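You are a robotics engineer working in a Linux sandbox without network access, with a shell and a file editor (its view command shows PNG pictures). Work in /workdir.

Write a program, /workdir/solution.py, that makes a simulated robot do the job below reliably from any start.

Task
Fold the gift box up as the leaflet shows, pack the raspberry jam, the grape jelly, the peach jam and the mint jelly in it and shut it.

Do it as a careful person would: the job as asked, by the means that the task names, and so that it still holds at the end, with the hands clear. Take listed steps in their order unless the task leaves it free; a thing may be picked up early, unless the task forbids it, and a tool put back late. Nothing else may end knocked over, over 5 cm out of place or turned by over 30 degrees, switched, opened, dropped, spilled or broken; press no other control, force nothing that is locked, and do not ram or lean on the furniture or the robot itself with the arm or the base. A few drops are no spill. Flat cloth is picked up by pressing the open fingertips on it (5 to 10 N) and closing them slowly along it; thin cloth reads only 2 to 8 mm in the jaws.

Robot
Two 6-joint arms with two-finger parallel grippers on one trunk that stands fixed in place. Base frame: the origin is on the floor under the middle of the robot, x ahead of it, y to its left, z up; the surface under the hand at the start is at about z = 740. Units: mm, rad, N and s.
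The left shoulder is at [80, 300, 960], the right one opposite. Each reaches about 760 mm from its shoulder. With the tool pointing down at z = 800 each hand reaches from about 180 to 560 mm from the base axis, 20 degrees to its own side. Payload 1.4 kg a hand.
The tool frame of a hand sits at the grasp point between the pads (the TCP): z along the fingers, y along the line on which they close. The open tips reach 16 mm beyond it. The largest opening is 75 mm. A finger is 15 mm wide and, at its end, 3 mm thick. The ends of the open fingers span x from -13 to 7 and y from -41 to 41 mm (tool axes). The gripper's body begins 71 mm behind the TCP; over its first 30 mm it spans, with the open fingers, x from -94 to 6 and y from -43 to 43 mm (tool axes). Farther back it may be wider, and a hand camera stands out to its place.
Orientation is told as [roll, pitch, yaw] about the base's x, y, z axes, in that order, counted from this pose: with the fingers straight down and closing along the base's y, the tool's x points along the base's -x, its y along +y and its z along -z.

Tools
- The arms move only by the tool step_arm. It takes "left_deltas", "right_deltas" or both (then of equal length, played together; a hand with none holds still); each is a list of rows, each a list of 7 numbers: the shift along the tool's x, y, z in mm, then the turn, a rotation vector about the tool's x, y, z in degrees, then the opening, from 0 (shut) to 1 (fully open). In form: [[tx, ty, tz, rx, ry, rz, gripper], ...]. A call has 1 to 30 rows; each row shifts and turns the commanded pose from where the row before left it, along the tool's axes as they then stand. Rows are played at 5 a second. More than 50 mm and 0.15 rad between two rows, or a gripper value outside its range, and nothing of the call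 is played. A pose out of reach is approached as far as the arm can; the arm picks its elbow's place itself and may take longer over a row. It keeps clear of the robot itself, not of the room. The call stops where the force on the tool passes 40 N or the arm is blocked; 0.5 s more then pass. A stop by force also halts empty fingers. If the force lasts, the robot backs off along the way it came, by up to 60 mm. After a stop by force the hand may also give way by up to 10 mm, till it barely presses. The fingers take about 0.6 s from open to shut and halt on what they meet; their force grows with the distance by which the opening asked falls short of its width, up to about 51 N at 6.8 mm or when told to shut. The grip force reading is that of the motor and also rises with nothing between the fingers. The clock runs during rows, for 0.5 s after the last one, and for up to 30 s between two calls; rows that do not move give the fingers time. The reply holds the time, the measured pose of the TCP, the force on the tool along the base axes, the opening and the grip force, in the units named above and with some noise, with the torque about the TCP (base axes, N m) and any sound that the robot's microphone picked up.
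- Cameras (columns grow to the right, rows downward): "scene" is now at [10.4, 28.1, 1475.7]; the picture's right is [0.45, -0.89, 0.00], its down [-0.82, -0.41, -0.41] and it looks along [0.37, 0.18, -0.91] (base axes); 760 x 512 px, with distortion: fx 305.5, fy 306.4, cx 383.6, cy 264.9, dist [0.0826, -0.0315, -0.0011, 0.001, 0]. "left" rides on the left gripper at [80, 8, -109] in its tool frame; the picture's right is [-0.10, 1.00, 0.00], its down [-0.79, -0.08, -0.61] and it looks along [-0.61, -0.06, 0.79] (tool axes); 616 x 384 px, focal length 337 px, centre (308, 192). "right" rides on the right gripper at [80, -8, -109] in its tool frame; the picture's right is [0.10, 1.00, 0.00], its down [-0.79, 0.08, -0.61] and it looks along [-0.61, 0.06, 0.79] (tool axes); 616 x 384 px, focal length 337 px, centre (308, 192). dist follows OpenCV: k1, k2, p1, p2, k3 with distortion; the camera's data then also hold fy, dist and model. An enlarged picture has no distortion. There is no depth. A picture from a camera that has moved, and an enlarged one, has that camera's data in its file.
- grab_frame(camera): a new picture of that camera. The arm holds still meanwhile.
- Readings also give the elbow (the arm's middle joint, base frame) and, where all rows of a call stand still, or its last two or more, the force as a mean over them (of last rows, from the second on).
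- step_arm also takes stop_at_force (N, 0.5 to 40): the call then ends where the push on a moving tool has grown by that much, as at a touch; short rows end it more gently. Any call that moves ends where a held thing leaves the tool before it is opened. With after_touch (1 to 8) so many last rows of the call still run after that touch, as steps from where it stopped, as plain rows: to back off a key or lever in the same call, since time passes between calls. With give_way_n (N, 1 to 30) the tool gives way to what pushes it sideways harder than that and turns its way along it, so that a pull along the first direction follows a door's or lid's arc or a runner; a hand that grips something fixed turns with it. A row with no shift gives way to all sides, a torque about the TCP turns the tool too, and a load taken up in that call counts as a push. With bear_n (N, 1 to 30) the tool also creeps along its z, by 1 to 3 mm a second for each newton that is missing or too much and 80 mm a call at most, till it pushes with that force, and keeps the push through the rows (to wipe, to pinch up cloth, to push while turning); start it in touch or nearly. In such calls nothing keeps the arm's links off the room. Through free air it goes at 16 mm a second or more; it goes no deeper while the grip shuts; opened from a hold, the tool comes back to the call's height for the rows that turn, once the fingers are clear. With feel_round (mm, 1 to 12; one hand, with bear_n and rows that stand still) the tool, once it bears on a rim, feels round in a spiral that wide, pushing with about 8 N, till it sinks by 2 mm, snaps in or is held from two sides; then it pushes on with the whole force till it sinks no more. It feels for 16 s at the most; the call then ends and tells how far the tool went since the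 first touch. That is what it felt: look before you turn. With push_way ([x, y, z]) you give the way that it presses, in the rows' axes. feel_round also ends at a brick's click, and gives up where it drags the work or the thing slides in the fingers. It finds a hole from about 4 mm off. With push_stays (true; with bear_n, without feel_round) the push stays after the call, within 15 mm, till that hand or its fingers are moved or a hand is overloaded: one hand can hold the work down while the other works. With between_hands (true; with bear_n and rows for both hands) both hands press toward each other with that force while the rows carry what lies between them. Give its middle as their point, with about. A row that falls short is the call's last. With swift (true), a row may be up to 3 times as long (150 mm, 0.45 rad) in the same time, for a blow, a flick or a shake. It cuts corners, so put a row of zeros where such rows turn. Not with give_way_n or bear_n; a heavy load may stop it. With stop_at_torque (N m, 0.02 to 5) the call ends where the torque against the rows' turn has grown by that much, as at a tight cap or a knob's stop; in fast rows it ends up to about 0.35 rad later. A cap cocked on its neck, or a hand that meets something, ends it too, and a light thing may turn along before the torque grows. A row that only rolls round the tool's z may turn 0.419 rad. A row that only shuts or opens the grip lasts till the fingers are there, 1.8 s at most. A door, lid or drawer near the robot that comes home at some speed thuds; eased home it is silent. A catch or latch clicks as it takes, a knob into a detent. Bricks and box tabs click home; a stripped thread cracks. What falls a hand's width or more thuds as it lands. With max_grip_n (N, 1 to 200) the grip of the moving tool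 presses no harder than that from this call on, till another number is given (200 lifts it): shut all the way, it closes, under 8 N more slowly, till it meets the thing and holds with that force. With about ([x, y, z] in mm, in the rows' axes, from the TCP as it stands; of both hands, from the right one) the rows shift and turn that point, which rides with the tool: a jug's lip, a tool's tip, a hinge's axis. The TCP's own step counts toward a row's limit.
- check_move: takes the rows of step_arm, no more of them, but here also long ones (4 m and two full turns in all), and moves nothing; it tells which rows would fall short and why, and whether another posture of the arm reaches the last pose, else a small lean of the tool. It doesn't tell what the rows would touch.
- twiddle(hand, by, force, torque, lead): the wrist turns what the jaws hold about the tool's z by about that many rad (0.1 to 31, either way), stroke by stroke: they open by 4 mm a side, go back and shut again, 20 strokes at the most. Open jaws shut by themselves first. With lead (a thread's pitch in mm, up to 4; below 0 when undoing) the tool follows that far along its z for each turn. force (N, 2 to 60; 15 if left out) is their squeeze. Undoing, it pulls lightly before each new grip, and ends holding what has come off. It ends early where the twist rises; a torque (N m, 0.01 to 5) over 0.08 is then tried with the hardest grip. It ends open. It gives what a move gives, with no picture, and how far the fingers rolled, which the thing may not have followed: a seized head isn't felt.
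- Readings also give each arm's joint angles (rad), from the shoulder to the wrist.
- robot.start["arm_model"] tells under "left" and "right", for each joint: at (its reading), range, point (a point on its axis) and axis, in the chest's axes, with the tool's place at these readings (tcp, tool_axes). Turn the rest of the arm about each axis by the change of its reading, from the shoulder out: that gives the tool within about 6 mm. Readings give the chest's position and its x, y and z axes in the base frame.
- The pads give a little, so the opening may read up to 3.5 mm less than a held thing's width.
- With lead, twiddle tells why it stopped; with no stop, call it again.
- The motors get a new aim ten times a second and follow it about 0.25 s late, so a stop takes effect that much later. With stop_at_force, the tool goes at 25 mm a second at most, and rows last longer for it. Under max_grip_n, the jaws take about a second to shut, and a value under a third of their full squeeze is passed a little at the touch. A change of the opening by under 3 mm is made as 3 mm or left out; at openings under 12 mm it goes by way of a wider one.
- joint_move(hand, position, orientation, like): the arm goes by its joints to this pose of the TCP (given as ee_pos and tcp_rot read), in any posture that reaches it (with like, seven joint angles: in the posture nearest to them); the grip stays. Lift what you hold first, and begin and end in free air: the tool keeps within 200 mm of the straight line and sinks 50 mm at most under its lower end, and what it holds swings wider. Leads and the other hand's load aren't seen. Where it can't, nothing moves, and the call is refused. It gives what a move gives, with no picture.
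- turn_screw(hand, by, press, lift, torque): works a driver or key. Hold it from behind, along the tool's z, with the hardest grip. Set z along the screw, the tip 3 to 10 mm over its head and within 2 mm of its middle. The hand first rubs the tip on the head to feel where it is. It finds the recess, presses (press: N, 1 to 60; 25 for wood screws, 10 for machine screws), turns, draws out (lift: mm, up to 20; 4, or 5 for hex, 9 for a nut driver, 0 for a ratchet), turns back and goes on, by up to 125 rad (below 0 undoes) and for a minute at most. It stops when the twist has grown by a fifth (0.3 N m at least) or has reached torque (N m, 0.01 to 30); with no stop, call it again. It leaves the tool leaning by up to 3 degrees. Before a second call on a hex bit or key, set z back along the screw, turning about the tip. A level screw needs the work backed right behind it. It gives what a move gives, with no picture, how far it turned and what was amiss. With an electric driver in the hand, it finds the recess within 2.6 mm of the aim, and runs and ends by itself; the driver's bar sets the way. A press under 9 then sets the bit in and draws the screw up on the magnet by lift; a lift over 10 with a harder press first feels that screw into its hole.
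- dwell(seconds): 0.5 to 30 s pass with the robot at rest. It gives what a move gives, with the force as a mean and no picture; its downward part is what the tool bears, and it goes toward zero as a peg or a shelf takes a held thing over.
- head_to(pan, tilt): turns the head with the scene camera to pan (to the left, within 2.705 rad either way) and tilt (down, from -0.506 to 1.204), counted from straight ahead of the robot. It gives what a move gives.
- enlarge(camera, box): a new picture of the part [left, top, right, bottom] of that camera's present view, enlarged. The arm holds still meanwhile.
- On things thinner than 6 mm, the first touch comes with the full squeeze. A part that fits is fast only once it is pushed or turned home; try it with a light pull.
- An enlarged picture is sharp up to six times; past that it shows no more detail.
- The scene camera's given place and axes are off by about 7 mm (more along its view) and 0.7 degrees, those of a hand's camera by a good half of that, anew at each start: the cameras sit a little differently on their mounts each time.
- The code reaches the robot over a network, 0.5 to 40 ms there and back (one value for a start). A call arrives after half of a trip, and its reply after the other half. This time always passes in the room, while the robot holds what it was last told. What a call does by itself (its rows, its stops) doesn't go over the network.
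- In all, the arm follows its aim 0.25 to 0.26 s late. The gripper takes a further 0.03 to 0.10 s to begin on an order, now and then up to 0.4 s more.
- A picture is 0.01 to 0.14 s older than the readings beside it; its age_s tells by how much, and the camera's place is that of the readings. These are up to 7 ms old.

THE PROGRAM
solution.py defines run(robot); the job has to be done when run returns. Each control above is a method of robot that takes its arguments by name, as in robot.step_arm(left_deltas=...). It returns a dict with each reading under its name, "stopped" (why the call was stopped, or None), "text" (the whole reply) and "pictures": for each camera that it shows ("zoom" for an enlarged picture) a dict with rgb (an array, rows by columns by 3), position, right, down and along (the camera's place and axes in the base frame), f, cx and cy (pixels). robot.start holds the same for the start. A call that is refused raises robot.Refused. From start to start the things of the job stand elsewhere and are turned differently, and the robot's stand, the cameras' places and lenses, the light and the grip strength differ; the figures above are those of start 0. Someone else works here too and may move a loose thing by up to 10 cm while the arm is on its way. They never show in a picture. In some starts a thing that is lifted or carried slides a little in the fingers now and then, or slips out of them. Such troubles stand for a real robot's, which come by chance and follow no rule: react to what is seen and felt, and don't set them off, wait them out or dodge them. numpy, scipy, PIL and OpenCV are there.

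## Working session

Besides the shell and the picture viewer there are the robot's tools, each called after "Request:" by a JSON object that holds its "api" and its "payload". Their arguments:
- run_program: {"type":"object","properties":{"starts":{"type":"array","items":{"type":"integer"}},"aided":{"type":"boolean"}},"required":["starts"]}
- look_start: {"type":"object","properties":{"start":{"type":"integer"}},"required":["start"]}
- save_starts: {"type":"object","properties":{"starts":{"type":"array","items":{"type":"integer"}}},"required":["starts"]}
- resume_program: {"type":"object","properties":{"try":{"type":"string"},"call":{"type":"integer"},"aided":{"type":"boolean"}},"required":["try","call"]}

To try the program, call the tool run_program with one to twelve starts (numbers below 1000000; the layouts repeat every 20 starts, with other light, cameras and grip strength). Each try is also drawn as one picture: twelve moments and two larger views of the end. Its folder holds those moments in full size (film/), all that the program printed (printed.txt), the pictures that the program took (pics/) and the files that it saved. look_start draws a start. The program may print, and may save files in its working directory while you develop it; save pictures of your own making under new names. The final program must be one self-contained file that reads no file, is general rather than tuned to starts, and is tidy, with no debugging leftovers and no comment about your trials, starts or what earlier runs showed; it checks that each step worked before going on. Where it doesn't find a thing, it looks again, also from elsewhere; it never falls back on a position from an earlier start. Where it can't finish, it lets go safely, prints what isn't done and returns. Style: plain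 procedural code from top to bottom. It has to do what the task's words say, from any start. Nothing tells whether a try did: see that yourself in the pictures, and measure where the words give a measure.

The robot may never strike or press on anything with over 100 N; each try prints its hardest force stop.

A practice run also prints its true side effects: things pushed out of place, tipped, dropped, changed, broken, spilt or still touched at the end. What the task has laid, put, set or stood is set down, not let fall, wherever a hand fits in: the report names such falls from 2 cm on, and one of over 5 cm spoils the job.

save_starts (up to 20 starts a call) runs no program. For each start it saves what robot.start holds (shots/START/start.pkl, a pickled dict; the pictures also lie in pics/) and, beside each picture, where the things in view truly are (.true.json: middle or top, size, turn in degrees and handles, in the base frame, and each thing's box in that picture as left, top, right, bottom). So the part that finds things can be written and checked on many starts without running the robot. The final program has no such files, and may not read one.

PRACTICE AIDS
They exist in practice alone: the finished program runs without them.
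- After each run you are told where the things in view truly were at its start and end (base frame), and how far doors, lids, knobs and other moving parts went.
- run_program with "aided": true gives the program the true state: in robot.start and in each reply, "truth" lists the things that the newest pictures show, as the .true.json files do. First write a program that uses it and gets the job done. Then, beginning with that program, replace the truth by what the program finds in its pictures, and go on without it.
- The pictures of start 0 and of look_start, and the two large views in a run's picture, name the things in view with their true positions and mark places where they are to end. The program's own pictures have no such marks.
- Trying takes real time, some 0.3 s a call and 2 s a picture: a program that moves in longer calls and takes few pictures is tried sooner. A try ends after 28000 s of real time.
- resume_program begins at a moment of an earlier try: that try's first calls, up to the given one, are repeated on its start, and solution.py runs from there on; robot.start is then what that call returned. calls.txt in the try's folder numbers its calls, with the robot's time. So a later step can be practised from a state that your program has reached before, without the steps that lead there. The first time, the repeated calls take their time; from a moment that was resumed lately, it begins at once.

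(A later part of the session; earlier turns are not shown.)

Request:
{"api": "run_program", "payload": {"starts": [293,294,295,296,297,298,299,300,301,302,303,304]}}

```text
start 293: the program ran to its end; ended at 857 s after 567 calls; force stops 0; side effects: none; picture: runs/095_start293/film.png
truly, at the start (base frame, mm): gift box middle [396.0, 92.0, 741.0], turned -115.0 degrees; raspberry jam middle [596.0, 317.0, 761.0], turned -133.0 degrees; gift box inside top [400.0, 90.0, 743.0], turned -115.0 degrees; grape jelly middle [375.0, 348.0, 761.0], turned 108.0 degrees; peach jam middle [558.0, -246.0, 761.0], turned -161.0 degrees; mint jelly middle [532.0, -163.0, 761.0], turned -124.0 degrees; gift box left front ear middle [389.0, 247.0, 741.0], turned to -0.0 degrees (shut 90.0, open 0.0); gift box left outer wall middle [462.0, 233.0, 741.0], turned to -0.0 degrees (shut 90.0, open 0.0); gift box left wall top middle [477.0, 266.0, 741.0], turned to -0.0 degrees (shut 90.0, open 0.0); gift box left inner wall middle [492.0, 297.0, 741.0], turned to -0.0 degrees (shut 90.0, open 0.0); gift box front wall middle [329.0, 123.0, 741.0], turned to -0.0 degrees (shut 90.0, open 0.0); gift box left back ear middle [520.0, 186.0, 741.0], turned to 0.0 degrees (shut 90.0, open 0.0); gift box back wall middle [463.0, 61.0, 741.0], turned to -0.0 degrees (shut 90.0, open 0.0); gift box left lid wing middle [584.0, 153.0, 741.0], turned to 0.0 degrees (shut 90.0, open 0.0); gift box right front ear middle [272.0, -2.0, 741.0], turned to -0.0 degrees (shut 90.0, open 0.0); gift box lid middle [529.0, 30.0, 741.0], turned to -0.0 degrees (shut 90.0, open 0.0)
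truly, at the end (base frame, mm): gift box middle [395.0, 1.0, 741.0], turned -89.0 degrees; gift box right wall top middle [396.0, -120.0, 806.0], turned to 92.3 degrees (shut 90.0, open 0.0); gift box right front ear middle [372.0, -120.0, 772.0], turned to 89.3 degrees (shut 90.0, open 0.0); gift box right outer wall middle [396.0, -123.0, 774.0], turned to 89.6 degrees (shut 90.0, open 0.0); gift box left wall top middle [393.0, 121.0, 806.0], turned to 93.7 degrees (shut 90.0, open 0.0); gift box right inner wall middle [396.0, -116.0, 775.0], turned to 87.1 degrees (shut 90.0, open 0.0); gift box left front ear middle [369.0, 121.0, 772.0], turned to 89.3 degrees (shut 90.0, open 0.0); gift box right lid wing middle [399.0, -110.0, 782.0], turned to 92.7 degrees (shut 90.0, open 0.0); gift box left outer wall middle [393.0, 124.0, 774.0], turned to 89.6 degrees (shut 90.0, open 0.0); gift box left inner wall middle [394.0, 117.0, 774.0], turned to 85.6 degrees (shut 90.0, open 0.0); gift box left lid wing middle [396.0, 111.0, 782.0], turned to 93.1 degrees (shut 90.0, open 0.0)
truly, parts that move: gift box left front ear turns from 90 (shut) to 0 (open) degrees: -0 at the start, -0.4 to 151.3 on the way, 89.3 at the end; gift box left outer wall turns from 90 (shut) to 0 (open) degrees: -0 at the start, -0 to 90.4 on the way, 89.6 at the end; gift box left wall top turns from 90 (shut) to 0 (open) degrees: -0 at the start, -0.3 to 99.7 on the way, 93.7 at the end; gift box left inner wall turns from 90 (shut) to 0 (open) degrees: -0 at the start, -0 to 111.6 on the way, 85.6 at the end; gift box front wall turns from 90 (shut) to 0 (open) degrees: -0 at the start, -0 to 131 on the way, 89.2 at the end; gift box left back ear turns from 90 (shut) to 0 (open)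 degrees: 0 at the start, -3.8 to 147.7 on the way, 89.3 at the end; gift box back wall turns from 90 (shut) to 0 (open) degrees: -0 at the start, -0 to 137.2 on the way, 91.2 at the end; gift box left lid wing turns from 90 (shut) to 0 (open) degrees: 0 at the start, 0 to 161.3 on the way, 93.1 at the end
The box is folded, packed and shut.

start 294: the program ran to its end; ended at 882 s after 560 calls; force stops 0; side effects: none; picture: runs/095_start294/film.png
truly, at the start (base frame, mm): gift box middle [249.0, 4.0, 741.0], turned -90.0 degrees; raspberry jam middle [377.0, 286.0, 761.0], turned -110.0 degrees; gift box inside top [253.0, 4.0, 743.0], turned -90.0 degrees; grape jelly middle [468.0, 369.0, 761.0], turned -137.0 degrees; peach jam middle [262.0, -307.0, 761.0], turned 82.0 degrees; mint jelly middle [375.0, -251.0, 761.0], turned 91.0 degrees; gift box left outer wall middle [249.0, 160.0, 741.0], turned to -0.0 degrees (shut 90.0, open 0.0); gift box left back ear middle [321.0, 141.0, 741.0], turned to 0.0 degrees (shut 90.0, open 0.0); gift box left wall top middle [250.0, 196.0, 741.0], turned to -0.0 degrees (shut 90.0, open 0.0); gift box left inner wall middle [250.0, 231.0, 741.0], turned to -0.0 degrees (shut 90.0, open 0.0); gift box right back ear middle [320.0, -134.0, 741.0], turned to 0.0 degrees (shut 90.0, open 0.0); gift box left front ear middle [177.0, 142.0, 741.0], turned to -0.0 degrees (shut 90.0, open 0.0); gift box left lid wing middle [394.0, 138.0, 741.0], turned to 0.0 degrees (shut 90.0, open 0.0); gift box right outer wall middle [248.0, -152.0, 741.0], turned to -0.0 degrees (shut 90.0, open 0.0); gift box right wall top middle [248.0, -188.0, 741.0], turned to -0.0 degrees (shut 90.0, open 0.0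); gift box right lid wing middle [393.0, -131.0, 741.0], turned to 0.0 degrees (shut 90.0, open 0.0)
truly, at the end (base frame, mm): gift box middle [388.0, 2.0, 741.0], turned -89.0 degrees; gift box right wall top middle [391.0, -119.0, 806.0], turned to 94.1 degrees (shut 90.0, open 0.0); gift box right front ear middle [367.0, -119.0, 772.0], turned to 89.3 degrees (shut 90.0, open 0.0); gift box right outer wall middle [391.0, -122.0, 774.0], turned to 89.6 degrees (shut 90.0, open 0.0); gift box right inner wall middle [391.0, -115.0, 774.0], turned to 85.2 degrees (shut 90.0, open 0.0); gift box right lid wing middle [393.0, -110.0, 782.0], turned to 91.5 degrees (shut 90.0, open 0.0); gift box left wall top middle [386.0, 122.0, 806.0], turned to 93.4 degrees (shut 90.0, open 0.0); gift box left front ear middle [362.0, 121.0, 772.0], turned to 89.3 degrees (shut 90.0, open 0.0); gift box left outer wall middle [386.0, 125.0, 774.0], turned to 89.6 degrees (shut 90.0, open 0.0); gift box left inner wall middle [386.0, 118.0, 774.0], turned to 85.9 degrees (shut 90.0, open 0.0); gift box left lid wing middle [389.0, 113.0, 782.0], turned to 92.6 degrees (shut 90.0, open 0.0)
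truly, parts that move: gift box left outer wall turns from 90 (shut) to 0 (open) degrees: -0 at the start, -0 to 90.4 on the way, 89.6 at the end; gift box left back ear turns from 90 (shut) to 0 (open) degrees: 0 at the start, -4.5 to 146 on the way, 89.3 at the end; gift box left wall top turns from 90 (shut) to 0 (open) degrees: -0 at the start, -0.2 to 99.8 on the way, 93.4 at the end; gift box left inner wall turns from 90 (shut) to 0 (open) degrees: -0 at the start, -0 to 110.5 on the way, 85.9 at the end; gift box right back ear turns from 90 (shut) to 0 (open) degrees: 0 at the start, -1.1 to 145.4 on the way, 89.3 at the end; gift box left front ear turns from 90 (shut) to 0 (open) degrees: -0 at the start, -0 to 150 on the way, 89.3 at the end; gift box left lid wing turns from 90 (shut) to 0 (open) degrees: 0 at the start, 0 to 160.7 on the way, 92.6 at the end; gift box right outer wall turns from 90 (shut) to 0 (open) degrees: -0 at the start, -0 to 90.4 on the way, 89.6 at the end
The box is folded, packed and shut.

start 295: the program ran to its end; ended at 881 s after 564 calls; force stops 1, the hardest at 40 N; side effects: none; picture: runs/095_start295/film.png
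truly, at the start (base frame, mm): gift box middle [329.0, 17.0, 741.0], turned -72.0 degrees; raspberry jam middle [534.0, 340.0, 761.0], turned 168.0 degrees; gift box inside top [333.0, 18.0, 743.0], turned -72.0 degrees; grape jelly middle [340.0, 365.0, 761.0], turned -9.0 degrees; peach jam middle [577.0, -140.0, 761.0], turned -146.0 degrees; mint jelly middle [504.0, -181.0, 761.0], turned 70.0 degrees; gift box right inner wall middle [398.0, -199.0, 741.0], turned to -0.0 degrees (shut 90.0, open 0.0); gift box left inner wall middle [259.0, 233.0, 741.0], turned to -0.0 degrees (shut 90.0, open 0.0); gift box right wall top middle [388.0, -166.0, 741.0], turned to -0.0 degrees (shut 90.0, open 0.0); gift box right front ear middle [302.0, -137.0, 741.0], turned to -0.0 degrees (shut 90.0, open 0.0); gift box right outer wall middle [377.0, -132.0, 741.0], turned to -0.0 degrees (shut 90.0, open 0.0); gift box left wall top middle [270.0, 199.0, 741.0], turned to -0.0 degrees (shut 90.0, open 0.0)
truly, at the end (base frame, mm): gift box middle [387.0, 2.0, 741.0], turned -92.0 degrees; gift box right wall top middle [383.0, -118.0, 806.0], turned to 91.7 degrees (shut 90.0, open 0.0); gift box right front ear middle [359.0, -117.0, 772.0], turned to 89.3 degrees (shut 90.0, open 0.0); gift box left wall top middle [392.0, 122.0, 806.0], turned to 93.8 degrees (shut 90.0, open 0.0); gift box right outer wall middle [383.0, -121.0, 774.0], turned to 89.6 degrees (shut 90.0, open 0.0); gift box left front ear middle [368.0, 123.0, 772.0], turned to 89.3 degrees (shut 90.0, open 0.0); gift box right inner wall middle [383.0, -114.0, 775.0], turned to 87.7 degrees (shut 90.0, open 0.0); gift box left outer wall middle [392.0, 126.0, 774.0], turned to 89.6 degrees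 (shut 90.0, open 0.0); gift box right lid wing middle [386.0, -109.0, 782.0], turned to 92.7 degrees (shut 90.0, open 0.0); gift box left inner wall middle [392.0, 119.0, 774.0], turned to 85.5 degrees (shut 90.0, open 0.0); gift box left lid wing middle [394.0, 113.0, 782.0], turned to 92.0 degrees (shut 90.0, open 0.0)
truly, parts that move: gift box right inner wall turns from 90 (shut) to 0 (open) degrees: -0 at the start, -0 to 110.3 on the way, 87.7 at the end; gift box left inner wall turns from 90 (shut) to 0 (open) degrees: -0 at the start, -0 to 110.2 on the way, 85.5 at the end; gift box right wall top turns from 90 (shut) to 0 (open) degrees: -0 at the start, -0 to 99.8 on the way, 91.7 at the end; gift box right front ear turns from 90 (shut) to 0 (open) degrees: -0 at the start, -0 to 143.5 on the way, 89.3 at the end; gift box right outer wall turns from 90 (shut) to 0 (open) degrees: -0 at the start, -0.3 to 90.4 on the way, 89.6 at the end; gift box left wall top turns from 90 (shut) to 0 (open) degrees: -0 at the start, -0.3 to 99.9 on the way, 93.8 at the end; gift box left outer wall turns from 90 (shut) to 0 (open) degrees: -0 at the start, -0 to 90.4 on the way, 89.6 at the end; gift box left back ear turns from 90 (shut) to 0 (open) degrees: 0 at the start, -4.2 to 150.9 on the way, 89.3 at the end
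The box is folded, packed and shut.

start 296: the program ran to its end; ended at 925 s after 602 calls; force stops 0; side effects: none; picture: runs/095_start296/film.png
truly, at the start (base frame, mm): gift box middle [453.0, 206.0, 741.0], turned -115.0 degrees; raspberry jam middle [615.0, 406.0, 761.0], turned 9.0 degrees; gift box inside top [457.0, 204.0, 743.0], turned -115.0 degrees; grape jelly middle [531.0, 527.0, 761.0], turned -154.0 degrees; peach jam middle [518.0, -124.0, 761.0], turned 162.0 degrees; mint jelly middle [434.0, -214.0, 761.0], turned -114.0 degrees; gift box left front ear middle [447.0, 361.0, 741.0], turned to -0.0 degrees (shut 90.0, open 0.0); gift box front wall middle [387.0, 237.0, 741.0], turned to -0.0 degrees (shut 90.0, open 0.0)
truly, at the end (base frame, mm): gift box middle [399.0, -6.0, 741.0], turned -91.0 degrees; gift box right wall top middle [397.0, -126.0, 806.0], turned to 91.7 degrees (shut 90.0, open 0.0); gift box right front ear middle [373.0, -125.0, 772.0], turned to 89.3 degrees (shut 90.0, open 0.0); gift box right outer wall middle [397.0, -129.0, 774.0], turned to 89.6 degrees (shut 90.0, open 0.0); gift box right inner wall middle [397.0, -122.0, 775.0], turned to 87.7 degrees (shut 90.0, open 0.0); gift box right lid wing middle [400.0, -117.0, 782.0], turned to 92.0 degrees (shut 90.0, open 0.0); gift box left wall top middle [400.0, 114.0, 806.0], turned to 91.0 degrees (shut 90.0, open 0.0); gift box left front ear middle [376.0, 115.0, 772.0], turned to 89.3 degrees (shut 90.0, open 0.0); gift box left outer wall middle [401.0, 118.0, 774.0], turned to 89.6 degrees (shut 90.0, open 0.0); gift box left inner wall middle [400.0, 111.0, 775.0], turned to 88.4 degrees (shut 90.0, open 0.0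); gift box left lid wing middle [403.0, 105.0, 782.0], turned to 93.7 degrees (shut 90.0, open 0.0)
truly, parts that move: gift box left front ear turns from 90 (shut) to 0 (open) degrees: -0 at the start, -0 to 149.6 on the way, 89.3 at the end; gift box front wall turns from 90 (shut) to 0 (open) degrees: -0 at the start, -0 to 131.2 on the way, 89.2 at the end; gift box left outer wall turns from 90 (shut) to 0 (open) degrees: -0 at the start, -0 to 90.4 on the way, 89.6 at the end; gift box left wall top turns from 90 (shut) to 0 (open) degrees: -0 at the start, -0.2 to 99.8 on the way, 91 at the end; gift box left inner wall turns from 90 (shut) to 0 (open) degrees: -0 at the start, -0 to 110.2 on the way, 88.4 at the end; gift box right front ear turns from 90 (shut) to 0 (open) degrees: -0 at the start, -0 to 145.9 on the way, 89.3 at the end; gift box left back ear turns from 90 (shut) to 0 (open) degrees: 0 at the start, -3.4 to 150.6 on the way, 89.3 at the end; gift box back wall turns from 90 (shut) to 0 (open) degrees: -0 at the start, -0 to 136.9 on the way, 91.2 at the end
The box is folded, packed and shut.

start 297: the program ran to its end; ended at 864 s after 568 calls; force stops 0; side effects: none; picture: runs/095_start297/film.png
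truly, at the start (base frame, mm): gift box middle [283.0, 57.0, 741.0], turned -111.0 degrees; raspberry jam middle [447.0, 472.0, 761.0], turned -40.0 degrees; gift box inside top [286.0, 55.0, 743.0], turned -111.0 degrees; grape jelly middle [342.0, 517.0, 761.0], turned 149.0 degrees; peach jam middle [295.0, -252.0, 761.0], turned 63.0 degrees; mint jelly middle [529.0, -60.0, 761.0], turned -118.0 degrees; gift box right outer wall middle [226.0, -89.0, 741.0], turned to -0.0 degrees (shut 90.0, open 0.0); gift box right back ear middle [300.0, -98.0, 741.0], turned to 0.0 degrees (shut 90.0, open 0.0); gift box back wall middle [352.0, 30.0, 741.0], turned to -0.0 degrees (shut 90.0, open 0.0); gift box right wall top middle [213.0, -122.0, 741.0], turned to -0.0 degrees (shut 90.0, open 0.0); gift box front wall middle [214.0, 84.0, 741.0], turned to -0.0 degrees (shut 90.0, open 0.0); gift box left front ear middle [266.0, 211.0, 741.0], turned to -0.0 degrees (shut 90.0, open 0.0); gift box right lid wing middle [368.0, -122.0, 741.0], turned to 0.0 degrees (shut 90.0, open 0.0); gift box right inner wall middle [200.0, -154.0, 741.0], turned to -0.0 degrees (shut 90.0, open 0.0); gift box left wall top middle [353.0, 235.0, 741.0], turned to -0.0 degrees (shut 90.0, open 0.0); gift box left inner wall middle [365.0, 268.0, 741.0], turned to -0.0 degrees (shut 90.0, open 0.0)
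truly, at the end (base frame, mm): gift box middle [398.0, -2.0, 741.0], turned -89.0 degrees; gift box right wall top middle [400.0, -122.0, 806.0], turned to 92.7 degrees (shut 90.0, open 0.0); gift box right front ear middle [376.0, -122.0, 772.0], turned to 89.3 degrees (shut 90.0, open 0.0); gift box right outer wall middle [400.0, -126.0, 774.0], turned to 89.6 degrees (shut 90.0, open 0.0); gift box right inner wall middle [400.0, -118.0, 775.0], turned to 86.6 degrees (shut 90.0, open 0.0); gift box right lid wing middle [403.0, -113.0, 782.0], turned to 92.8 degrees (shut 90.0, open 0.0); gift box left wall top middle [396.0, 118.0, 806.0], turned to 93.5 degrees (shut 90.0, open 0.0); gift box left front ear middle [372.0, 118.0, 772.0], turned to 89.3 degrees (shut 90.0, open 0.0); gift box left outer wall middle [396.0, 122.0, 774.0], turned to 89.6 degrees (shut 90.0, open 0.0); gift box left inner wall middle [396.0, 114.0, 774.0], turned to 85.8 degrees (shut 90.0, open 0.0); gift box left lid wing middle [399.0, 109.0, 782.0], turned to 92.2 degrees (shut 90.0, open 0.0)
truly, parts that move: gift box right outer wall turns from 90 (shut) to 0 (open) degrees: -0 at the start, -0 to 90.4 on the way, 89.6 at the end; gift box right back ear turns from 90 (shut) to 0 (open) degrees: 0 at the start, -1.2 to 143.1 on the way, 89.3 at the end; gift box back wall turns from 90 (shut) to 0 (open) degrees: -0 at the start, -0 to 137.7 on the way, 91.2 at the end; gift box right wall top turns from 90 (shut) to 0 (open) degrees: -0 at the start, -0 to 100 on the way, 92.7 at the end; gift box front wall turns from 90 (shut) to 0 (open) degrees: -0 at the start, -0 to 131.8 on the way, 89.2 at the end; gift box left front ear turns from 90 (shut) to 0 (open) degrees: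 -0 at the start, -0.3 to 151.3 on the way, 89.3 at the end; gift box right lid wing turns from 90 (shut) to 0 (open) degrees: 0 at the start, 0 to 161.2 on the way, 92.8 at the end; gift box right inner wall turns from 90 (shut) to 0 (open) degrees: -0 at the start, -0 to 111 on the way, 86.6 at the end
The box is folded, packed and shut.

start 298: the program ran to its end; ended at 940 s after 581 calls; force stops 0; side effects: none; picture: runs/095_start298/film.png
truly, at the start (base frame, mm): gift box middle [300.0, 162.0, 741.0], turned -91.0 degrees; raspberry jam middle [387.0, 352.0, 761.0], turned -160.0 degrees; gift box inside top [304.0, 162.0, 743.0], turned -91.0 degrees; grape jelly middle [511.0, 353.0, 761.0], turned 175.0 degrees; peach jam middle [490.0, -99.0, 761.0], turned 167.0 degrees; mint jelly middle [365.0, -235.0, 761.0], turned -36.0 degrees; gift box right wall top middle [299.0, -30.0, 741.0], turned to -0.0 degrees (shut 90.0, open 0.0); gift box right outer wall middle [299.0, 6.0, 741.0], turned to -0.0 degrees (shut 90.0, open 0.0); gift box right inner wall middle [298.0, -65.0, 741.0], turned to -0.0 degrees (shut 90.0, open 0.0); gift box right front ear middle [227.0, 25.0, 741.0], turned to -0.0 degrees (shut 90.0, open 0.0); gift box right back ear middle [371.0, 23.0, 741.0], turned to 0.0 degrees (shut 90.0, open 0.0); gift box right lid wing middle [444.0, 25.0, 741.0], turned to 0.0 degrees (shut 90.0, open 0.0); gift box left outer wall middle [302.0, 318.0, 741.0], turned to -0.0 degrees (shut 90.0, open 0.0); gift box left front ear middle [230.0, 300.0, 741.0], turned to -0.0 degrees (shut 90.0, open 0.0); gift box front wall middle [227.0, 163.0, 741.0], turned to -0.0 degrees (shut 90.0, open 0.0);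 gift box left wall top middle [302.0, 354.0, 741.0], turned to -0.0 degrees (shut 90.0, open 0.0)
truly, at the end (base frame, mm): gift box middle [383.0, 4.0, 741.0], turned -91.0 degrees; gift box right wall top middle [381.0, -116.0, 806.0], turned to 92.7 degrees (shut 90.0, open 0.0); gift box left wall top middle [384.0, 124.0, 806.0], turned to 93.2 degrees (shut 90.0, open 0.0); gift box left front ear middle [360.0, 124.0, 772.0], turned to 89.3 degrees (shut 90.0, open 0.0); gift box right front ear middle [357.0, -116.0, 772.0], turned to 89.3 degrees (shut 90.0, open 0.0); gift box right outer wall middle [381.0, -120.0, 774.0], turned to 89.6 degrees (shut 90.0, open 0.0); gift box left outer wall middle [384.0, 127.0, 774.0], turned to 89.6 degrees (shut 90.0, open 0.0); gift box right inner wall middle [381.0, -113.0, 775.0], turned to 86.7 degrees (shut 90.0, open 0.0); gift box left inner wall middle [384.0, 120.0, 774.0], turned to 86.1 degrees (shut 90.0, open 0.0); gift box left lid wing middle [387.0, 115.0, 782.0], turned to 92.0 degrees (shut 90.0, open 0.0); gift box right lid wing middle [384.0, -107.0, 782.0], turned to 93.2 degrees (shut 90.0, open 0.0)
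truly, parts that move: gift box right wall top turns from 90 (shut) to 0 (open) degrees: -0 at the start, -0 to 99.8 on the way, 92.7 at the end; gift box right outer wall turns from 90 (shut) to 0 (open) degrees: -0 at the start, -0.2 to 90.4 on the way, 89.6 at the end; gift box right inner wall turns from 90 (shut) to 0 (open) degrees: -0 at the start, -0 to 110.4 on the way, 86.7 at the end; gift box right front ear turns from 90 (shut) to 0 (open) degrees: -0 at the start, -0 to 145.9 on the way, 89.3 at the end; gift box right back ear turns from 90 (shut) to 0 (open) degrees: 0 at the start, -1.1 to 143.7 on the way, 89.3 at the end; gift box right lid wing turns from 90 (shut) to 0 (open) degrees: 0 at the start, 0 to 160.5 on the way, 93.2 at the end; gift box left outer wall turns from 90 (shut) to 0 (open) degrees: -0 at the start, -0 to 90.4 on the way, 89.6 at the end; gift box left front ear turns from 90 (shut) to 0 (open) degrees: -0 at the start, -0 to 149.8 on the way, 89.3 at the end
The box is folded, packed and shut.

start 299: the program ran to its end; ended at 868 s after 533 calls; force stops 0; side effects: none; picture: runs/095_start299/film.png
truly, at the start (base frame, mm): gift box middle [449.0, -59.0, 741.0], turned -87.0 degrees; raspberry jam middle [428.0, 333.0, 761.0], turned 77.0 degrees; gift box inside top [453.0, -58.0, 743.0], turned -87.0 degrees; grape jelly middle [556.0, 234.0, 761.0], turned 154.0 degrees; peach jam middle [596.0, -252.0, 761.0], turned 83.0 degrees; mint jelly middle [626.0, -343.0, 761.0], turned -156.0 degrees; gift box left front ear middle [370.0, 75.0, 741.0], turned to -0.0 degrees (shut 90.0, open 0.0); gift box left wall top middle [439.0, 133.0, 741.0], turned to -0.0 degrees (shut 90.0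, open 0.0); gift box left outer wall middle [441.0, 97.0, 741.0], turned to -0.0 degrees (shut 90.0, open 0.0); gift box left inner wall middle [438.0, 168.0, 741.0], turned to -0.0 degrees (shut 90.0, open 0.0); gift box front wall middle [375.0, -62.0, 741.0], turned to -0.0 degrees (shut 90.0, open 0.0); gift box left back ear middle [514.0, 83.0, 741.0], turned to 0.0 degrees (shut 90.0, open 0.0); gift box right inner wall middle [461.0, -285.0, 741.0], turned to -0.0 degrees (shut 90.0, open 0.0); gift box back wall middle [523.0, -55.0, 741.0], turned to -0.0 degrees (shut 90.0, open 0.0); gift box left lid wing middle [587.0, 84.0, 741.0], turned to 0.0 degrees (shut 90.0, open 0.0); gift box right wall top middle [459.0, -250.0, 741.0], turned to -0.0 degrees (shut 90.0, open 0.0)
truly, at the end (base frame, mm): gift box middle [393.0, -2.0, 741.0], turned -88.0 degrees; gift box left wall top middle [389.0, 118.0, 806.0], turned to 90.5 degrees (shut 90.0, open 0.0); gift box right wall top middle [398.0, -122.0, 806.0], turned to 91.7 degrees (shut 90.0, open 0.0); gift box left front ear middle [365.0, 117.0, 772.0], turned to 89.3 degrees (shut 90.0, open 0.0); gift box right front ear middle [374.0, -123.0, 772.0], turned to 89.3 degrees (shut 90.0, open 0.0); gift box left outer wall middle [389.0, 121.0, 774.0], turned to 89.6 degrees (shut 90.0, open 0.0); gift box right outer wall middle [398.0, -126.0, 774.0], turned to 89.6 degrees (shut 90.0, open 0.0); gift box left inner wall middle [389.0, 114.0, 775.0], turned to 88.8 degrees (shut 90.0, open 0.0); gift box right inner wall middle [397.0, -118.0, 775.0], turned to 87.7 degrees (shut 90.0, open 0.0); gift box left lid wing middle [393.0, 109.0, 782.0], turned to 92.9 degrees (shut 90.0, open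 0.0); gift box right lid wing middle [400.0, -113.0, 782.0], turned to 92.4 degrees (shut 90.0, open 0.0)
truly, parts that move: gift box left front ear turns from 90 (shut) to 0 (open) degrees: -0 at the start, -0 to 149.5 on the way, 89.3 at the end; gift box left wall top turns from 90 (shut) to 0 (open) degrees: -0 at the start, -0.2 to 99.9 on the way, 90.5 at the end; gift box left outer wall turns from 90 (shut) to 0 (open) degrees: -0 at the start, -0 to 90.4 on the way, 89.6 at the end; gift box left inner wall turns from 90 (shut) to 0 (open) degrees: -0 at the start, -0 to 109.6 on the way, 88.8 at the end; gift box front wall turns from 90 (shut) to 0 (open) degrees: -0 at the start, -0 to 124.6 on the way, 89.2 at the end; gift box left back ear turns from 90 (shut) to 0 (open) degrees: 0 at the start, -4.9 to 145.4 on the way, 89.3 at the end; gift box right inner wall turns from 90 (shut) to 0 (open) degrees: -0 at the start, -0 to 109.9 on the way, 87.7 at the end; gift box back wall turns from 90 (shut) to 0 (open) degrees: -0 at the start, -0 to 137.9 on the way, 91.2 at the end
The box is folded, packed and shut.

start 300: the program ran to its end; ended at 845 s after 544 calls; force stops 0; side effects: none; picture: runs/095_start300/film.png
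truly, at the start (base frame, mm): gift box middle [417.0, 128.0, 741.0], turned -103.0 degrees; raspberry jam middle [622.0, 278.0, 761.0], turned -13.0 degrees; gift box inside top [421.0, 127.0, 743.0], turned -103.0 degrees; grape jelly middle [541.0, 326.0, 761.0], turned 118.0 degrees; peach jam middle [578.0, -81.0, 761.0], turned 57.0 degrees; mint jelly middle [484.0, -122.0, 761.0], turned 97.0 degrees; gift box left front ear middle [377.0, 279.0, 741.0], turned to -0.0 degrees (shut 90.0, open 0.0); gift box front wall middle [345.0, 144.0, 741.0], turned to -0.0 degrees (shut 90.0, open 0.0); gift box left outer wall middle [451.0, 281.0, 741.0], turned to -0.0 degrees (shut 90.0, open 0.0); gift box left wall top middle [459.0, 316.0, 741.0], turned to -0.0 degrees (shut 90.0, open 0.0); gift box left inner wall middle [466.0, 350.0, 741.0], turned to -0.0 degrees (shut 90.0, open 0.0); gift box left back ear middle [517.0, 247.0, 741.0], turned to 0.0 degrees (shut 90.0, open 0.0); gift box back wall middle [489.0, 112.0, 741.0], turned to -0.0 degrees (shut 90.0, open 0.0); gift box right front ear middle [316.0, 10.0, 741.0], turned to -0.0 degrees (shut 90.0, open 0.0); gift box left lid wing middle [588.0, 228.0, 741.0], turned to 0.0 degrees (shut 90.0, open 0.0); gift box right outer wall middle [383.0, -24.0, 741.0], turned to -0.0 degrees (shut 90.0, open 0.0)
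truly, at the end (base frame, mm): gift box middle [401.0, -3.0, 741.0], turned -90.0 degrees; gift box right wall top middle [400.0, -123.0, 806.0], turned to 91.5 degrees (shut 90.0, open 0.0); gift box right front ear middle [376.0, -123.0, 772.0], turned to 89.3 degrees (shut 90.0, open 0.0); gift box left wall top middle [402.0, 117.0, 806.0], turned to 91.3 degrees (shut 90.0, open 0.0); gift box right outer wall middle [400.0, -126.0, 774.0], turned to 89.6 degrees (shut 90.0, open 0.0); gift box left front ear middle [378.0, 117.0, 772.0], turned to 89.3 degrees (shut 90.0, open 0.0); gift box right inner wall middle [400.0, -119.0, 775.0], turned to 87.9 degrees (shut 90.0, open 0.0); gift box left outer wall middle [402.0, 121.0, 774.0], turned to 89.6 degrees (shut 90.0, open 0.0); gift box right lid wing middle [403.0, -114.0, 782.0], turned to 92.5 degrees (shut 90.0, open 0.0); gift box left inner wall middle [402.0, 113.0, 775.0], turned to 88.1 degrees (shut 90.0, open 0.0); gift box left lid wing middle [405.0, 107.0, 782.0], turned to 94.0 degrees (shut 90.0, open 0.0)
truly, parts that move: gift box left front ear turns from 90 (shut) to 0 (open) degrees: -0 at the start, -0.1 to 151.9 on the way, 89.3 at the end; gift box front wall turns from 90 (shut) to 0 (open) degrees: -0 at the start, -0 to 131.8 on the way, 89.2 at the end; gift box left outer wall turns from 90 (shut) to 0 (open) degrees: -0 at the start, -0 to 90.4 on the way, 89.6 at the end; gift box left wall top turns from 90 (shut) to 0 (open) degrees: -0 at the start, -0.3 to 99.9 on the way, 91.3 at the end; gift box left inner wall turns from 90 (shut) to 0 (open) degrees: -0 at the start, -0 to 110.5 on the way, 88.1 at the end; gift box left back ear turns from 90 (shut) to 0 (open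) degrees: 0 at the start, -4.5 to 147 on the way, 89.3 at the end; gift box back wall turns from 90 (shut) to 0 (open) degrees: -0 at the start, -0 to 137.7 on the way, 91.2 at the end; gift box right front ear turns from 90 (shut) to 0 (open) degrees: -0 at the start, -0 to 149 on the way, 89.3 at the end
The box is folded, packed and shut.

start 301: the program ran to its end; ended at 873 s after 549 calls; force stops 0; side effects: none; picture: runs/095_start301/film.png
truly, at the start (base frame, mm): gift box middle [386.0, -7.0, 741.0], turned -81.0 degrees; raspberry jam middle [233.0, 171.0, 761.0], turned -6.0 degrees; gift box inside top [390.0, -6.0, 743.0], turned -81.0 degrees; grape jelly middle [494.0, 248.0, 761.0], turned -177.0 degrees; peach jam middle [329.0, -286.0, 761.0], turned -62.0 degrees; mint jelly middle [290.0, -199.0, 761.0], turned -125.0 degrees; gift box left front ear middle [294.0, 118.0, 741.0], turned to -0.0 degrees (shut 90.0, open 0.0); gift box front wall middle [313.0, -18.0, 741.0], turned to -0.0 degrees (shut 90.0, open 0.0); gift box left outer wall middle [363.0, 147.0, 741.0], turned to -0.0 degrees (shut 90.0, open 0.0); gift box left wall top middle [358.0, 183.0, 741.0], turned to -0.0 degrees (shut 90.0, open 0.0); gift box right front ear middle [335.0, -154.0, 741.0], turned to -0.0 degrees (shut 90.0, open 0.0); gift box left inner wall middle [352.0, 217.0, 741.0], turned to -0.0 degrees (shut 90.0, open 0.0); gift box right outer wall middle [409.0, -161.0, 741.0], turned to -0.0 degrees (shut 90.0, open 0.0); gift box left back ear middle [437.0, 140.0, 741.0], turned to 0.0 degrees (shut 90.0, open 0.0); gift box right wall top middle [415.0, -197.0, 741.0], turned to -0.0 degrees (shut 90.0, open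 0.0); gift box right inner wall middle [420.0, -231.0, 741.0], turned to -0.0 degrees (shut 90.0, open 0.0)
truly, at the end (base frame, mm): gift box middle [398.0, 9.0, 741.0], turned -91.0 degrees; gift box left wall top middle [399.0, 129.0, 806.0], turned to 92.1 degrees (shut 90.0, open 0.0); gift box left front ear middle [375.0, 129.0, 772.0], turned to 89.3 degrees (shut 90.0, open 0.0); gift box left outer wall middle [399.0, 133.0, 774.0], turned to 89.6 degrees (shut 90.0, open 0.0); gift box left inner wall middle [399.0, 125.0, 775.0], turned to 87.2 degrees (shut 90.0, open 0.0); gift box left lid wing middle [402.0, 120.0, 782.0], turned to 92.5 degrees (shut 90.0, open 0.0); gift box right wall top middle [396.0, -111.0, 806.0], turned to 94.3 degrees (shut 90.0, open 0.0); gift box right front ear middle [372.0, -111.0, 772.0], turned to 89.3 degrees (shut 90.0, open 0.0); gift box right outer wall middle [396.0, -115.0, 774.0], turned to 89.6 degrees (shut 90.0, open 0.0); gift box right inner wall middle [396.0, -107.0, 774.0], turned to 85.1 degrees (shut 90.0, open 0.0); gift box right lid wing middle [399.0, -102.0, 782.0], turned to 92.8 degrees (shut 90.0, open 0.0)
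truly, parts that move: gift box left front ear turns from 90 (shut) to 0 (open) degrees: -0 at the start, -0 to 149.7 on the way, 89.3 at the end; gift box front wall turns from 90 (shut) to 0 (open) degrees: -0 at the start, -0 to 131.2 on the way, 89.2 at the end; gift box left outer wall turns from 90 (shut) to 0 (open) degrees: -0 at the start, -0 to 90.4 on the way, 89.6 at the end; gift box left wall top turns from 90 (shut) to 0 (open) degrees: -0 at the start, -0.2 to 99.9 on the way, 92.1 at the end; gift box right front ear turns from 90 (shut) to 0 (open) degrees: -0 at the start, -0 to 146.1 on the way, 89.3 at the end; gift box left inner wall turns from 90 (shut) to 0 (open) degrees: -0 at the start, -0 to 111.1 on the way, 87.2 at the end; gift box right outer wall turns from 90 (shut) to 0 (open) degrees: -0 at the start, -0.2 to 90.4 on the way, 89.6 at the end; gift box left back ear turns from 90 (shut) to 0 (open) degrees: 0 at the start, -4.2 to 149.9 on the way, 89.3 at the end
The box is folded, packed and shut.

start 302: the program ran to its end; ended at 802 s after 527 calls; force stops 0; side effects: none; picture: runs/095_start302/film.png
truly, at the start (base frame, mm): gift box middle [384.0, -2.0, 741.0], turned -88.0 degrees; raspberry jam middle [479.0, 220.0, 761.0], turned -178.0 degrees; gift box inside top [388.0, -2.0, 743.0], turned -88.0 degrees; grape jelly middle [597.0, 288.0, 761.0], turned 22.0 degrees; peach jam middle [460.0, -335.0, 761.0], turned -1.0 degrees; mint jelly middle [593.0, -352.0, 761.0], turned -43.0 degrees; gift box right front ear middle [316.0, -142.0, 741.0], turned to -0.0 degrees (shut 90.0, open 0.0); gift box right outer wall middle [388.0, -158.0, 741.0], turned to -0.0 degrees (shut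 90.0, open 0.0); gift box right wall top middle [389.0, -194.0, 741.0], turned to -0.0 degrees (shut 90.0, open 0.0); gift box right inner wall middle [390.0, -229.0, 741.0], turned to -0.0 degrees (shut 90.0, open 0.0); gift box front wall middle [310.0, -4.0, 741.0], turned to -0.0 degrees (shut 90.0, open 0.0); gift box right back ear middle [460.0, -138.0, 741.0], turned to 0.0 degrees (shut 90.0, open 0.0); gift box back wall middle [458.0, 0.0, 741.0], turned to -0.0 degrees (shut 90.0, open 0.0); gift box right lid wing middle [532.0, -133.0, 741.0], turned to 0.0 degrees (shut 90.0, open 0.0); gift box lid middle [530.0, 2.0, 741.0], turned to -0.0 degrees (shut 90.0, open 0.0); gift box left front ear middle [308.0, 133.0, 741.0], turned to -0.0 degrees (shut 90.0, open 0.0)
truly, at the end (base frame, mm): gift box middle [398.0, -4.0, 741.0], turned -87.0 degrees; gift box right wall top middle [405.0, -124.0, 806.0], turned to 91.6 degrees (shut 90.0, open 0.0); gift box right front ear middle [381.0, -125.0, 772.0], turned to 89.3 degrees (shut 90.0, open 0.0); gift box left wall top middle [391.0, 116.0, 806.0], turned to 93.8 degrees (shut 90.0, open 0.0); gift box right outer wall middle [405.0, -127.0, 774.0], turned to 89.6 degrees (shut 90.0, open 0.0); gift box right inner wall middle [405.0, -120.0, 775.0], turned to 87.8 degrees (shut 90.0, open 0.0); gift box left front ear middle [367.0, 115.0, 772.0], turned to 89.3 degrees (shut 90.0, open 0.0); gift box right lid wing middle [407.0, -114.0, 782.0], turned to 93.4 degrees (shut 90.0, open 0.0); gift box left outer wall middle [391.0, 120.0, 774.0], turned to 89.6 degrees (shut 90.0, open 0.0); gift box left inner wall middle [391.0, 113.0, 774.0], turned to 85.5 degrees (shut 90.0, open 0.0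); gift box left lid wing middle [395.0, 107.0, 782.0], turned to 93.0 degrees (shut 90.0, open 0.0)
truly, parts that move: gift box right front ear turns from 90 (shut) to 0 (open) degrees: -0 at the start, -0 to 147.2 on the way, 89.3 at the end; gift box right outer wall turns from 90 (shut) to 0 (open) degrees: -0 at the start, -0 to 90.4 on the way, 89.6 at the end; gift box right wall top turns from 90 (shut) to 0 (open) degrees: -0 at the start, -0 to 99.6 on the way, 91.6 at the end; gift box right inner wall turns from 90 (shut) to 0 (open) degrees: -0 at the start, -0 to 110.4 on the way, 87.8 at the end; gift box front wall turns from 90 (shut) to 0 (open) degrees: -0 at the start, -0 to 130.6 on the way, 89.2 at the end; gift box right back ear turns from 90 (shut) to 0 (open) degrees: 0 at the start, -1.1 to 144 on the way, 89.3 at the end; gift box back wall turns from 90 (shut) to 0 (open) degrees: -0 at the start, -0 to 137.9 on the way, 91.2 at the end; gift box right lid wing turns from 90 (shut) to 0 (open) degrees: 0 at the start, 0 to 161.3 on the way, 93.4 at the end
The box is folded, packed and shut.

start 303: the program ran to its end; ended at 836 s after 537 calls; force stops 0; side effects: none; picture: runs/095_start303/film.png
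truly, at the start (base frame, mm): gift box middle [373.0, -78.0, 741.0], turned -110.0 degrees; raspberry jam middle [591.0, 128.0, 761.0], turned -79.0 degrees; gift box inside top [377.0, -79.0, 743.0], turned -110.0 degrees; grape jelly middle [482.0, 219.0, 761.0], turned 138.0 degrees; peach jam middle [539.0, -353.0, 761.0], turned 23.0 degrees; mint jelly middle [360.0, -374.0, 761.0], turned 57.0 degrees; gift box right outer wall middle [320.0, -224.0, 741.0], turned to -0.0 degrees (shut 90.0, open 0.0); gift box right wall top middle [307.0, -258.0, 741.0], turned to -0.0 degrees (shut 90.0, open 0.0); gift box right inner wall middle [295.0, -291.0, 741.0], turned to -0.0 degrees (shut 90.0, open 0.0); gift box right front ear middle [258.0, -183.0, 741.0], turned to -0.0 degrees (shut 90.0, open 0.0); gift box right back ear middle [394.0, -232.0, 741.0], turned to 0.0 degrees (shut 90.0, open 0.0); gift box right lid wing middle [463.0, -254.0, 741.0], turned to 0.0 degrees (shut 90.0, open 0.0); gift box front wall middle [304.0, -53.0, 741.0], turned to -0.0 degrees (shut 90.0, open 0.0); gift box back wall middle [443.0, -103.0, 741.0], turned to -0.0 degrees (shut 90.0, open 0.0); gift box lid middle [511.0, -128.0, 741.0], turned to -0.0 degrees (shut 90.0, open 0.0); gift box tuck flap middle [575.0, -152.0, 741.0], turned to -0.0 degrees (shut 90.0, open 0.0)
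truly, at the end (base frame, mm): gift box middle [394.0, 13.0, 741.0], turned -88.0 degrees; gift box left wall top middle [390.0, 133.0, 806.0], turned to 91.9 degrees (shut 90.0, open 0.0); gift box left front ear middle [366.0, 132.0, 772.0], turned to 89.3 degrees (shut 90.0, open 0.0); gift box left outer wall middle [390.0, 136.0, 774.0], turned to 89.6 degrees (shut 90.0, open 0.0); gift box left inner wall middle [390.0, 129.0, 775.0], turned to 87.5 degrees (shut 90.0, open 0.0); gift box left lid wing middle [393.0, 123.0, 782.0], turned to 94.1 degrees (shut 90.0, open 0.0); gift box right wall top middle [398.0, -107.0, 807.0], turned to 90.4 degrees (shut 90.0, open 0.0); gift box right front ear middle [374.0, -108.0, 772.0], turned to 89.3 degrees (shut 90.0, open 0.0); gift box right outer wall middle [398.0, -111.0, 774.0], turned to 89.6 degrees (shut 90.0, open 0.0); gift box right inner wall middle [398.0, -103.0, 775.0], turned to 89.0 degrees (shut 90.0, open 0.0); gift box right lid wing middle [400.0, -98.0, 782.0], turned to 92.7 degrees (shut 90.0, open 0.0)
truly, parts that move: gift box right outer wall turns from 90 (shut) to 0 (open) degrees: -0 at the start, -0 to 90.4 on the way, 89.6 at the end; gift box right wall top turns from 90 (shut) to 0 (open) degrees: -0 at the start, -0 to 98.8 on the way, 90.4 at the end; gift box right inner wall turns from 90 (shut) to 0 (open) degrees: -0 at the start, -0 to 110.3 on the way, 89 at the end; gift box right front ear turns from 90 (shut) to 0 (open) degrees: -0 at the start, -0.7 to 147.7 on the way, 89.3 at the end; gift box right back ear turns from 90 (shut) to 0 (open) degrees: 0 at the start, -1.1 to 143.1 on the way, 89.3 at the end; gift box right lid wing turns from 90 (shut) to 0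 (open) degrees: 0 at the start, 0 to 161.2 on the way, 92.7 at the end; gift box front wall turns from 90 (shut) to 0 (open) degrees: -0 at the start, -0 to 123.5 on the way, 89.2 at the end; gift box back wall turns from 90 (shut) to 0 (open) degrees: -0 at the start, -0.1 to 138.3 on the way, 91.2 at the end
The box is folded, packed and shut.

start 304: the program ran to its end; ended at 878 s after 591 calls; force stops 0; side effects: none; picture: runs/095_start304/film.png
truly, at the start (base frame, mm): gift box middle [347.0, -50.0, 741.0], turned -102.0 degrees; raspberry jam middle [652.0, 272.0, 761.0], turned 135.0 degrees; gift box inside top [351.0, -51.0, 743.0], turned -102.0 degrees; grape jelly middle [526.0, 228.0, 761.0], turned 71.0 degrees; peach jam middle [519.0, -267.0, 761.0], turned 33.0 degrees; mint jelly middle [439.0, -284.0, 761.0], turned 109.0 degrees; gift box right inner wall middle [299.0, -272.0, 741.0], turned to -0.0 degrees (shut 90.0, open 0.0); gift box right wall top middle [306.0, -237.0, 741.0], turned to -0.0 degrees (shut 90.0, open 0.0); gift box right outer wall middle [314.0, -202.0, 741.0], turned to -0.0 degrees (shut 90.0, open 0.0); gift box left inner wall middle [396.0, 171.0, 741.0], turned to -0.0 degrees (shut 90.0, open 0.0); gift box right front ear middle [247.0, -169.0, 741.0], turned to -0.0 degrees (shut 90.0, open 0.0); gift box right back ear middle [388.0, -200.0, 741.0], turned to 0.0 degrees (shut 90.0, open 0.0); gift box right lid wing middle [460.0, -213.0, 741.0], turned to 0.0 degrees (shut 90.0, open 0.0); gift box left wall top middle [388.0, 137.0, 741.0], turned to -0.0 degrees (shut 90.0, open 0.0)
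truly, at the end (base frame, mm): gift box middle [397.0, 14.0, 741.0], turned -89.0 degrees; gift box left wall top middle [395.0, 135.0, 806.0], turned to 90.9 degrees (shut 90.0, open 0.0); gift box left front ear middle [371.0, 134.0, 772.0], turned to 89.3 degrees (shut 90.0, open 0.0); gift box left outer wall middle [395.0, 138.0, 774.0], turned to 89.6 degrees (shut 90.0, open 0.0); gift box left inner wall middle [395.0, 131.0, 775.0], turned to 88.5 degrees (shut 90.0, open 0.0); gift box left lid wing middle [398.0, 126.0, 782.0], turned to 92.0 degrees (shut 90.0, open 0.0); gift box right wall top middle [400.0, -106.0, 806.0], turned to 91.1 degrees (shut 90.0, open 0.0); gift box right front ear middle [376.0, -106.0, 772.0], turned to 89.3 degrees (shut 90.0, open 0.0); gift box right outer wall middle [400.0, -109.0, 774.0], turned to 89.6 degrees (shut 90.0, open 0.0); gift box right inner wall middle [400.0, -102.0, 775.0], turned to 88.3 degrees (shut 90.0, open 0.0); gift box right lid wing middle [403.0, -95.0, 782.0], turned to 95.0 degrees (shut 90.0, open 0.0)
truly, parts that move: gift box right inner wall turns from 90 (shut) to 0 (open) degrees: -0 at the start, -0 to 109.6 on the way, 88.3 at the end; gift box right wall top turns from 90 (shut) to 0 (open) degrees: -0 at the start, -0.1 to 100.1 on the way, 91.1 at the end; gift box right outer wall turns from 90 (shut) to 0 (open) degrees: -0 at the start, -0.3 to 90.4 on the way, 89.6 at the end; gift box left inner wall turns from 90 (shut) to 0 (open) degrees: -0 at the start, -0 to 109.8 on the way, 88.5 at the end; gift box right front ear turns from 90 (shut) to 0 (open) degrees: -0 at the start, -0 to 147.3 on the way, 89.3 at the end; gift box right back ear turns from 90 (shut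) to 0 (open) degrees: 0 at the start, -1.1 to 144.7 on the way, 89.3 at the end; gift box right lid wing turns from 90 (shut) to 0 (open) degrees: 0 at the start, 0 to 165 on the way, 95 at the end; gift box left wall top turns from 90 (shut) to 0 (open) degrees: -0 at the start, -0.3 to 99.9 on the way, 90.9 at the end
The box is folded, packed and shut.
```

```bash
cd /workdir && ls runs/095_start293/film; sed -n '440,446p' runs/095_start293/calls.txt | cut -c1-200; grep -n "JAR_SQUEEZE" solution.py | head; python3 - <<'EOF'
import glob, json, sys, os
sys.path.insert(0,'dev')
from PIL import Image, ImageDraw
import numpy as np
runs=sorted(glob.glob('runs/095_*'))
W=Image.new('RGB',(1560,4*250))
for i,r in enumerate(runs):
    zs=sorted(glob.glob(r+'/pics/*_zoom.png'))
    # last zoom = shut box; the one three or four before = packed, open
    picks=[zs[-4],zs[-1]]
    for k,f in enumerate(picks):
        im=Image.open(f).convert('RGB'); w,h=im.size
        im=im.crop((int(w*.14),int(h*.02),int(w*.86),int(h*.98))).resize((260,250),Image.LANCZOS)
        ImageDraw.Draw(im).text((3,3),r[-3:],fill=(255,255,0)); W.paste(im,((i%3)*520+k*260,(i//3)*250))
W.save('/tmp/a.png')
EOF
```

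```text
00_0s.png
01_32s.png
02_63s.png
03_109s.png
04_149s.png
05_201s.png
06_281s.png
07_392s.png
08_513s.png
09_633s.png
10_743s.png
11_857s.png
440 660.2 s step_arm
441 661.5 s step_arm
442 664.9 s step_arm
443 665.6 s step_arm
444 667.6 s step_arm
445 669.1 s step_arm
446 670.6 s step_arm
1232:JAR_SQUEEZE = 25
1288:    go(hand, to(gap=0), max_grip_n=JAR_SQUEEZE)
```

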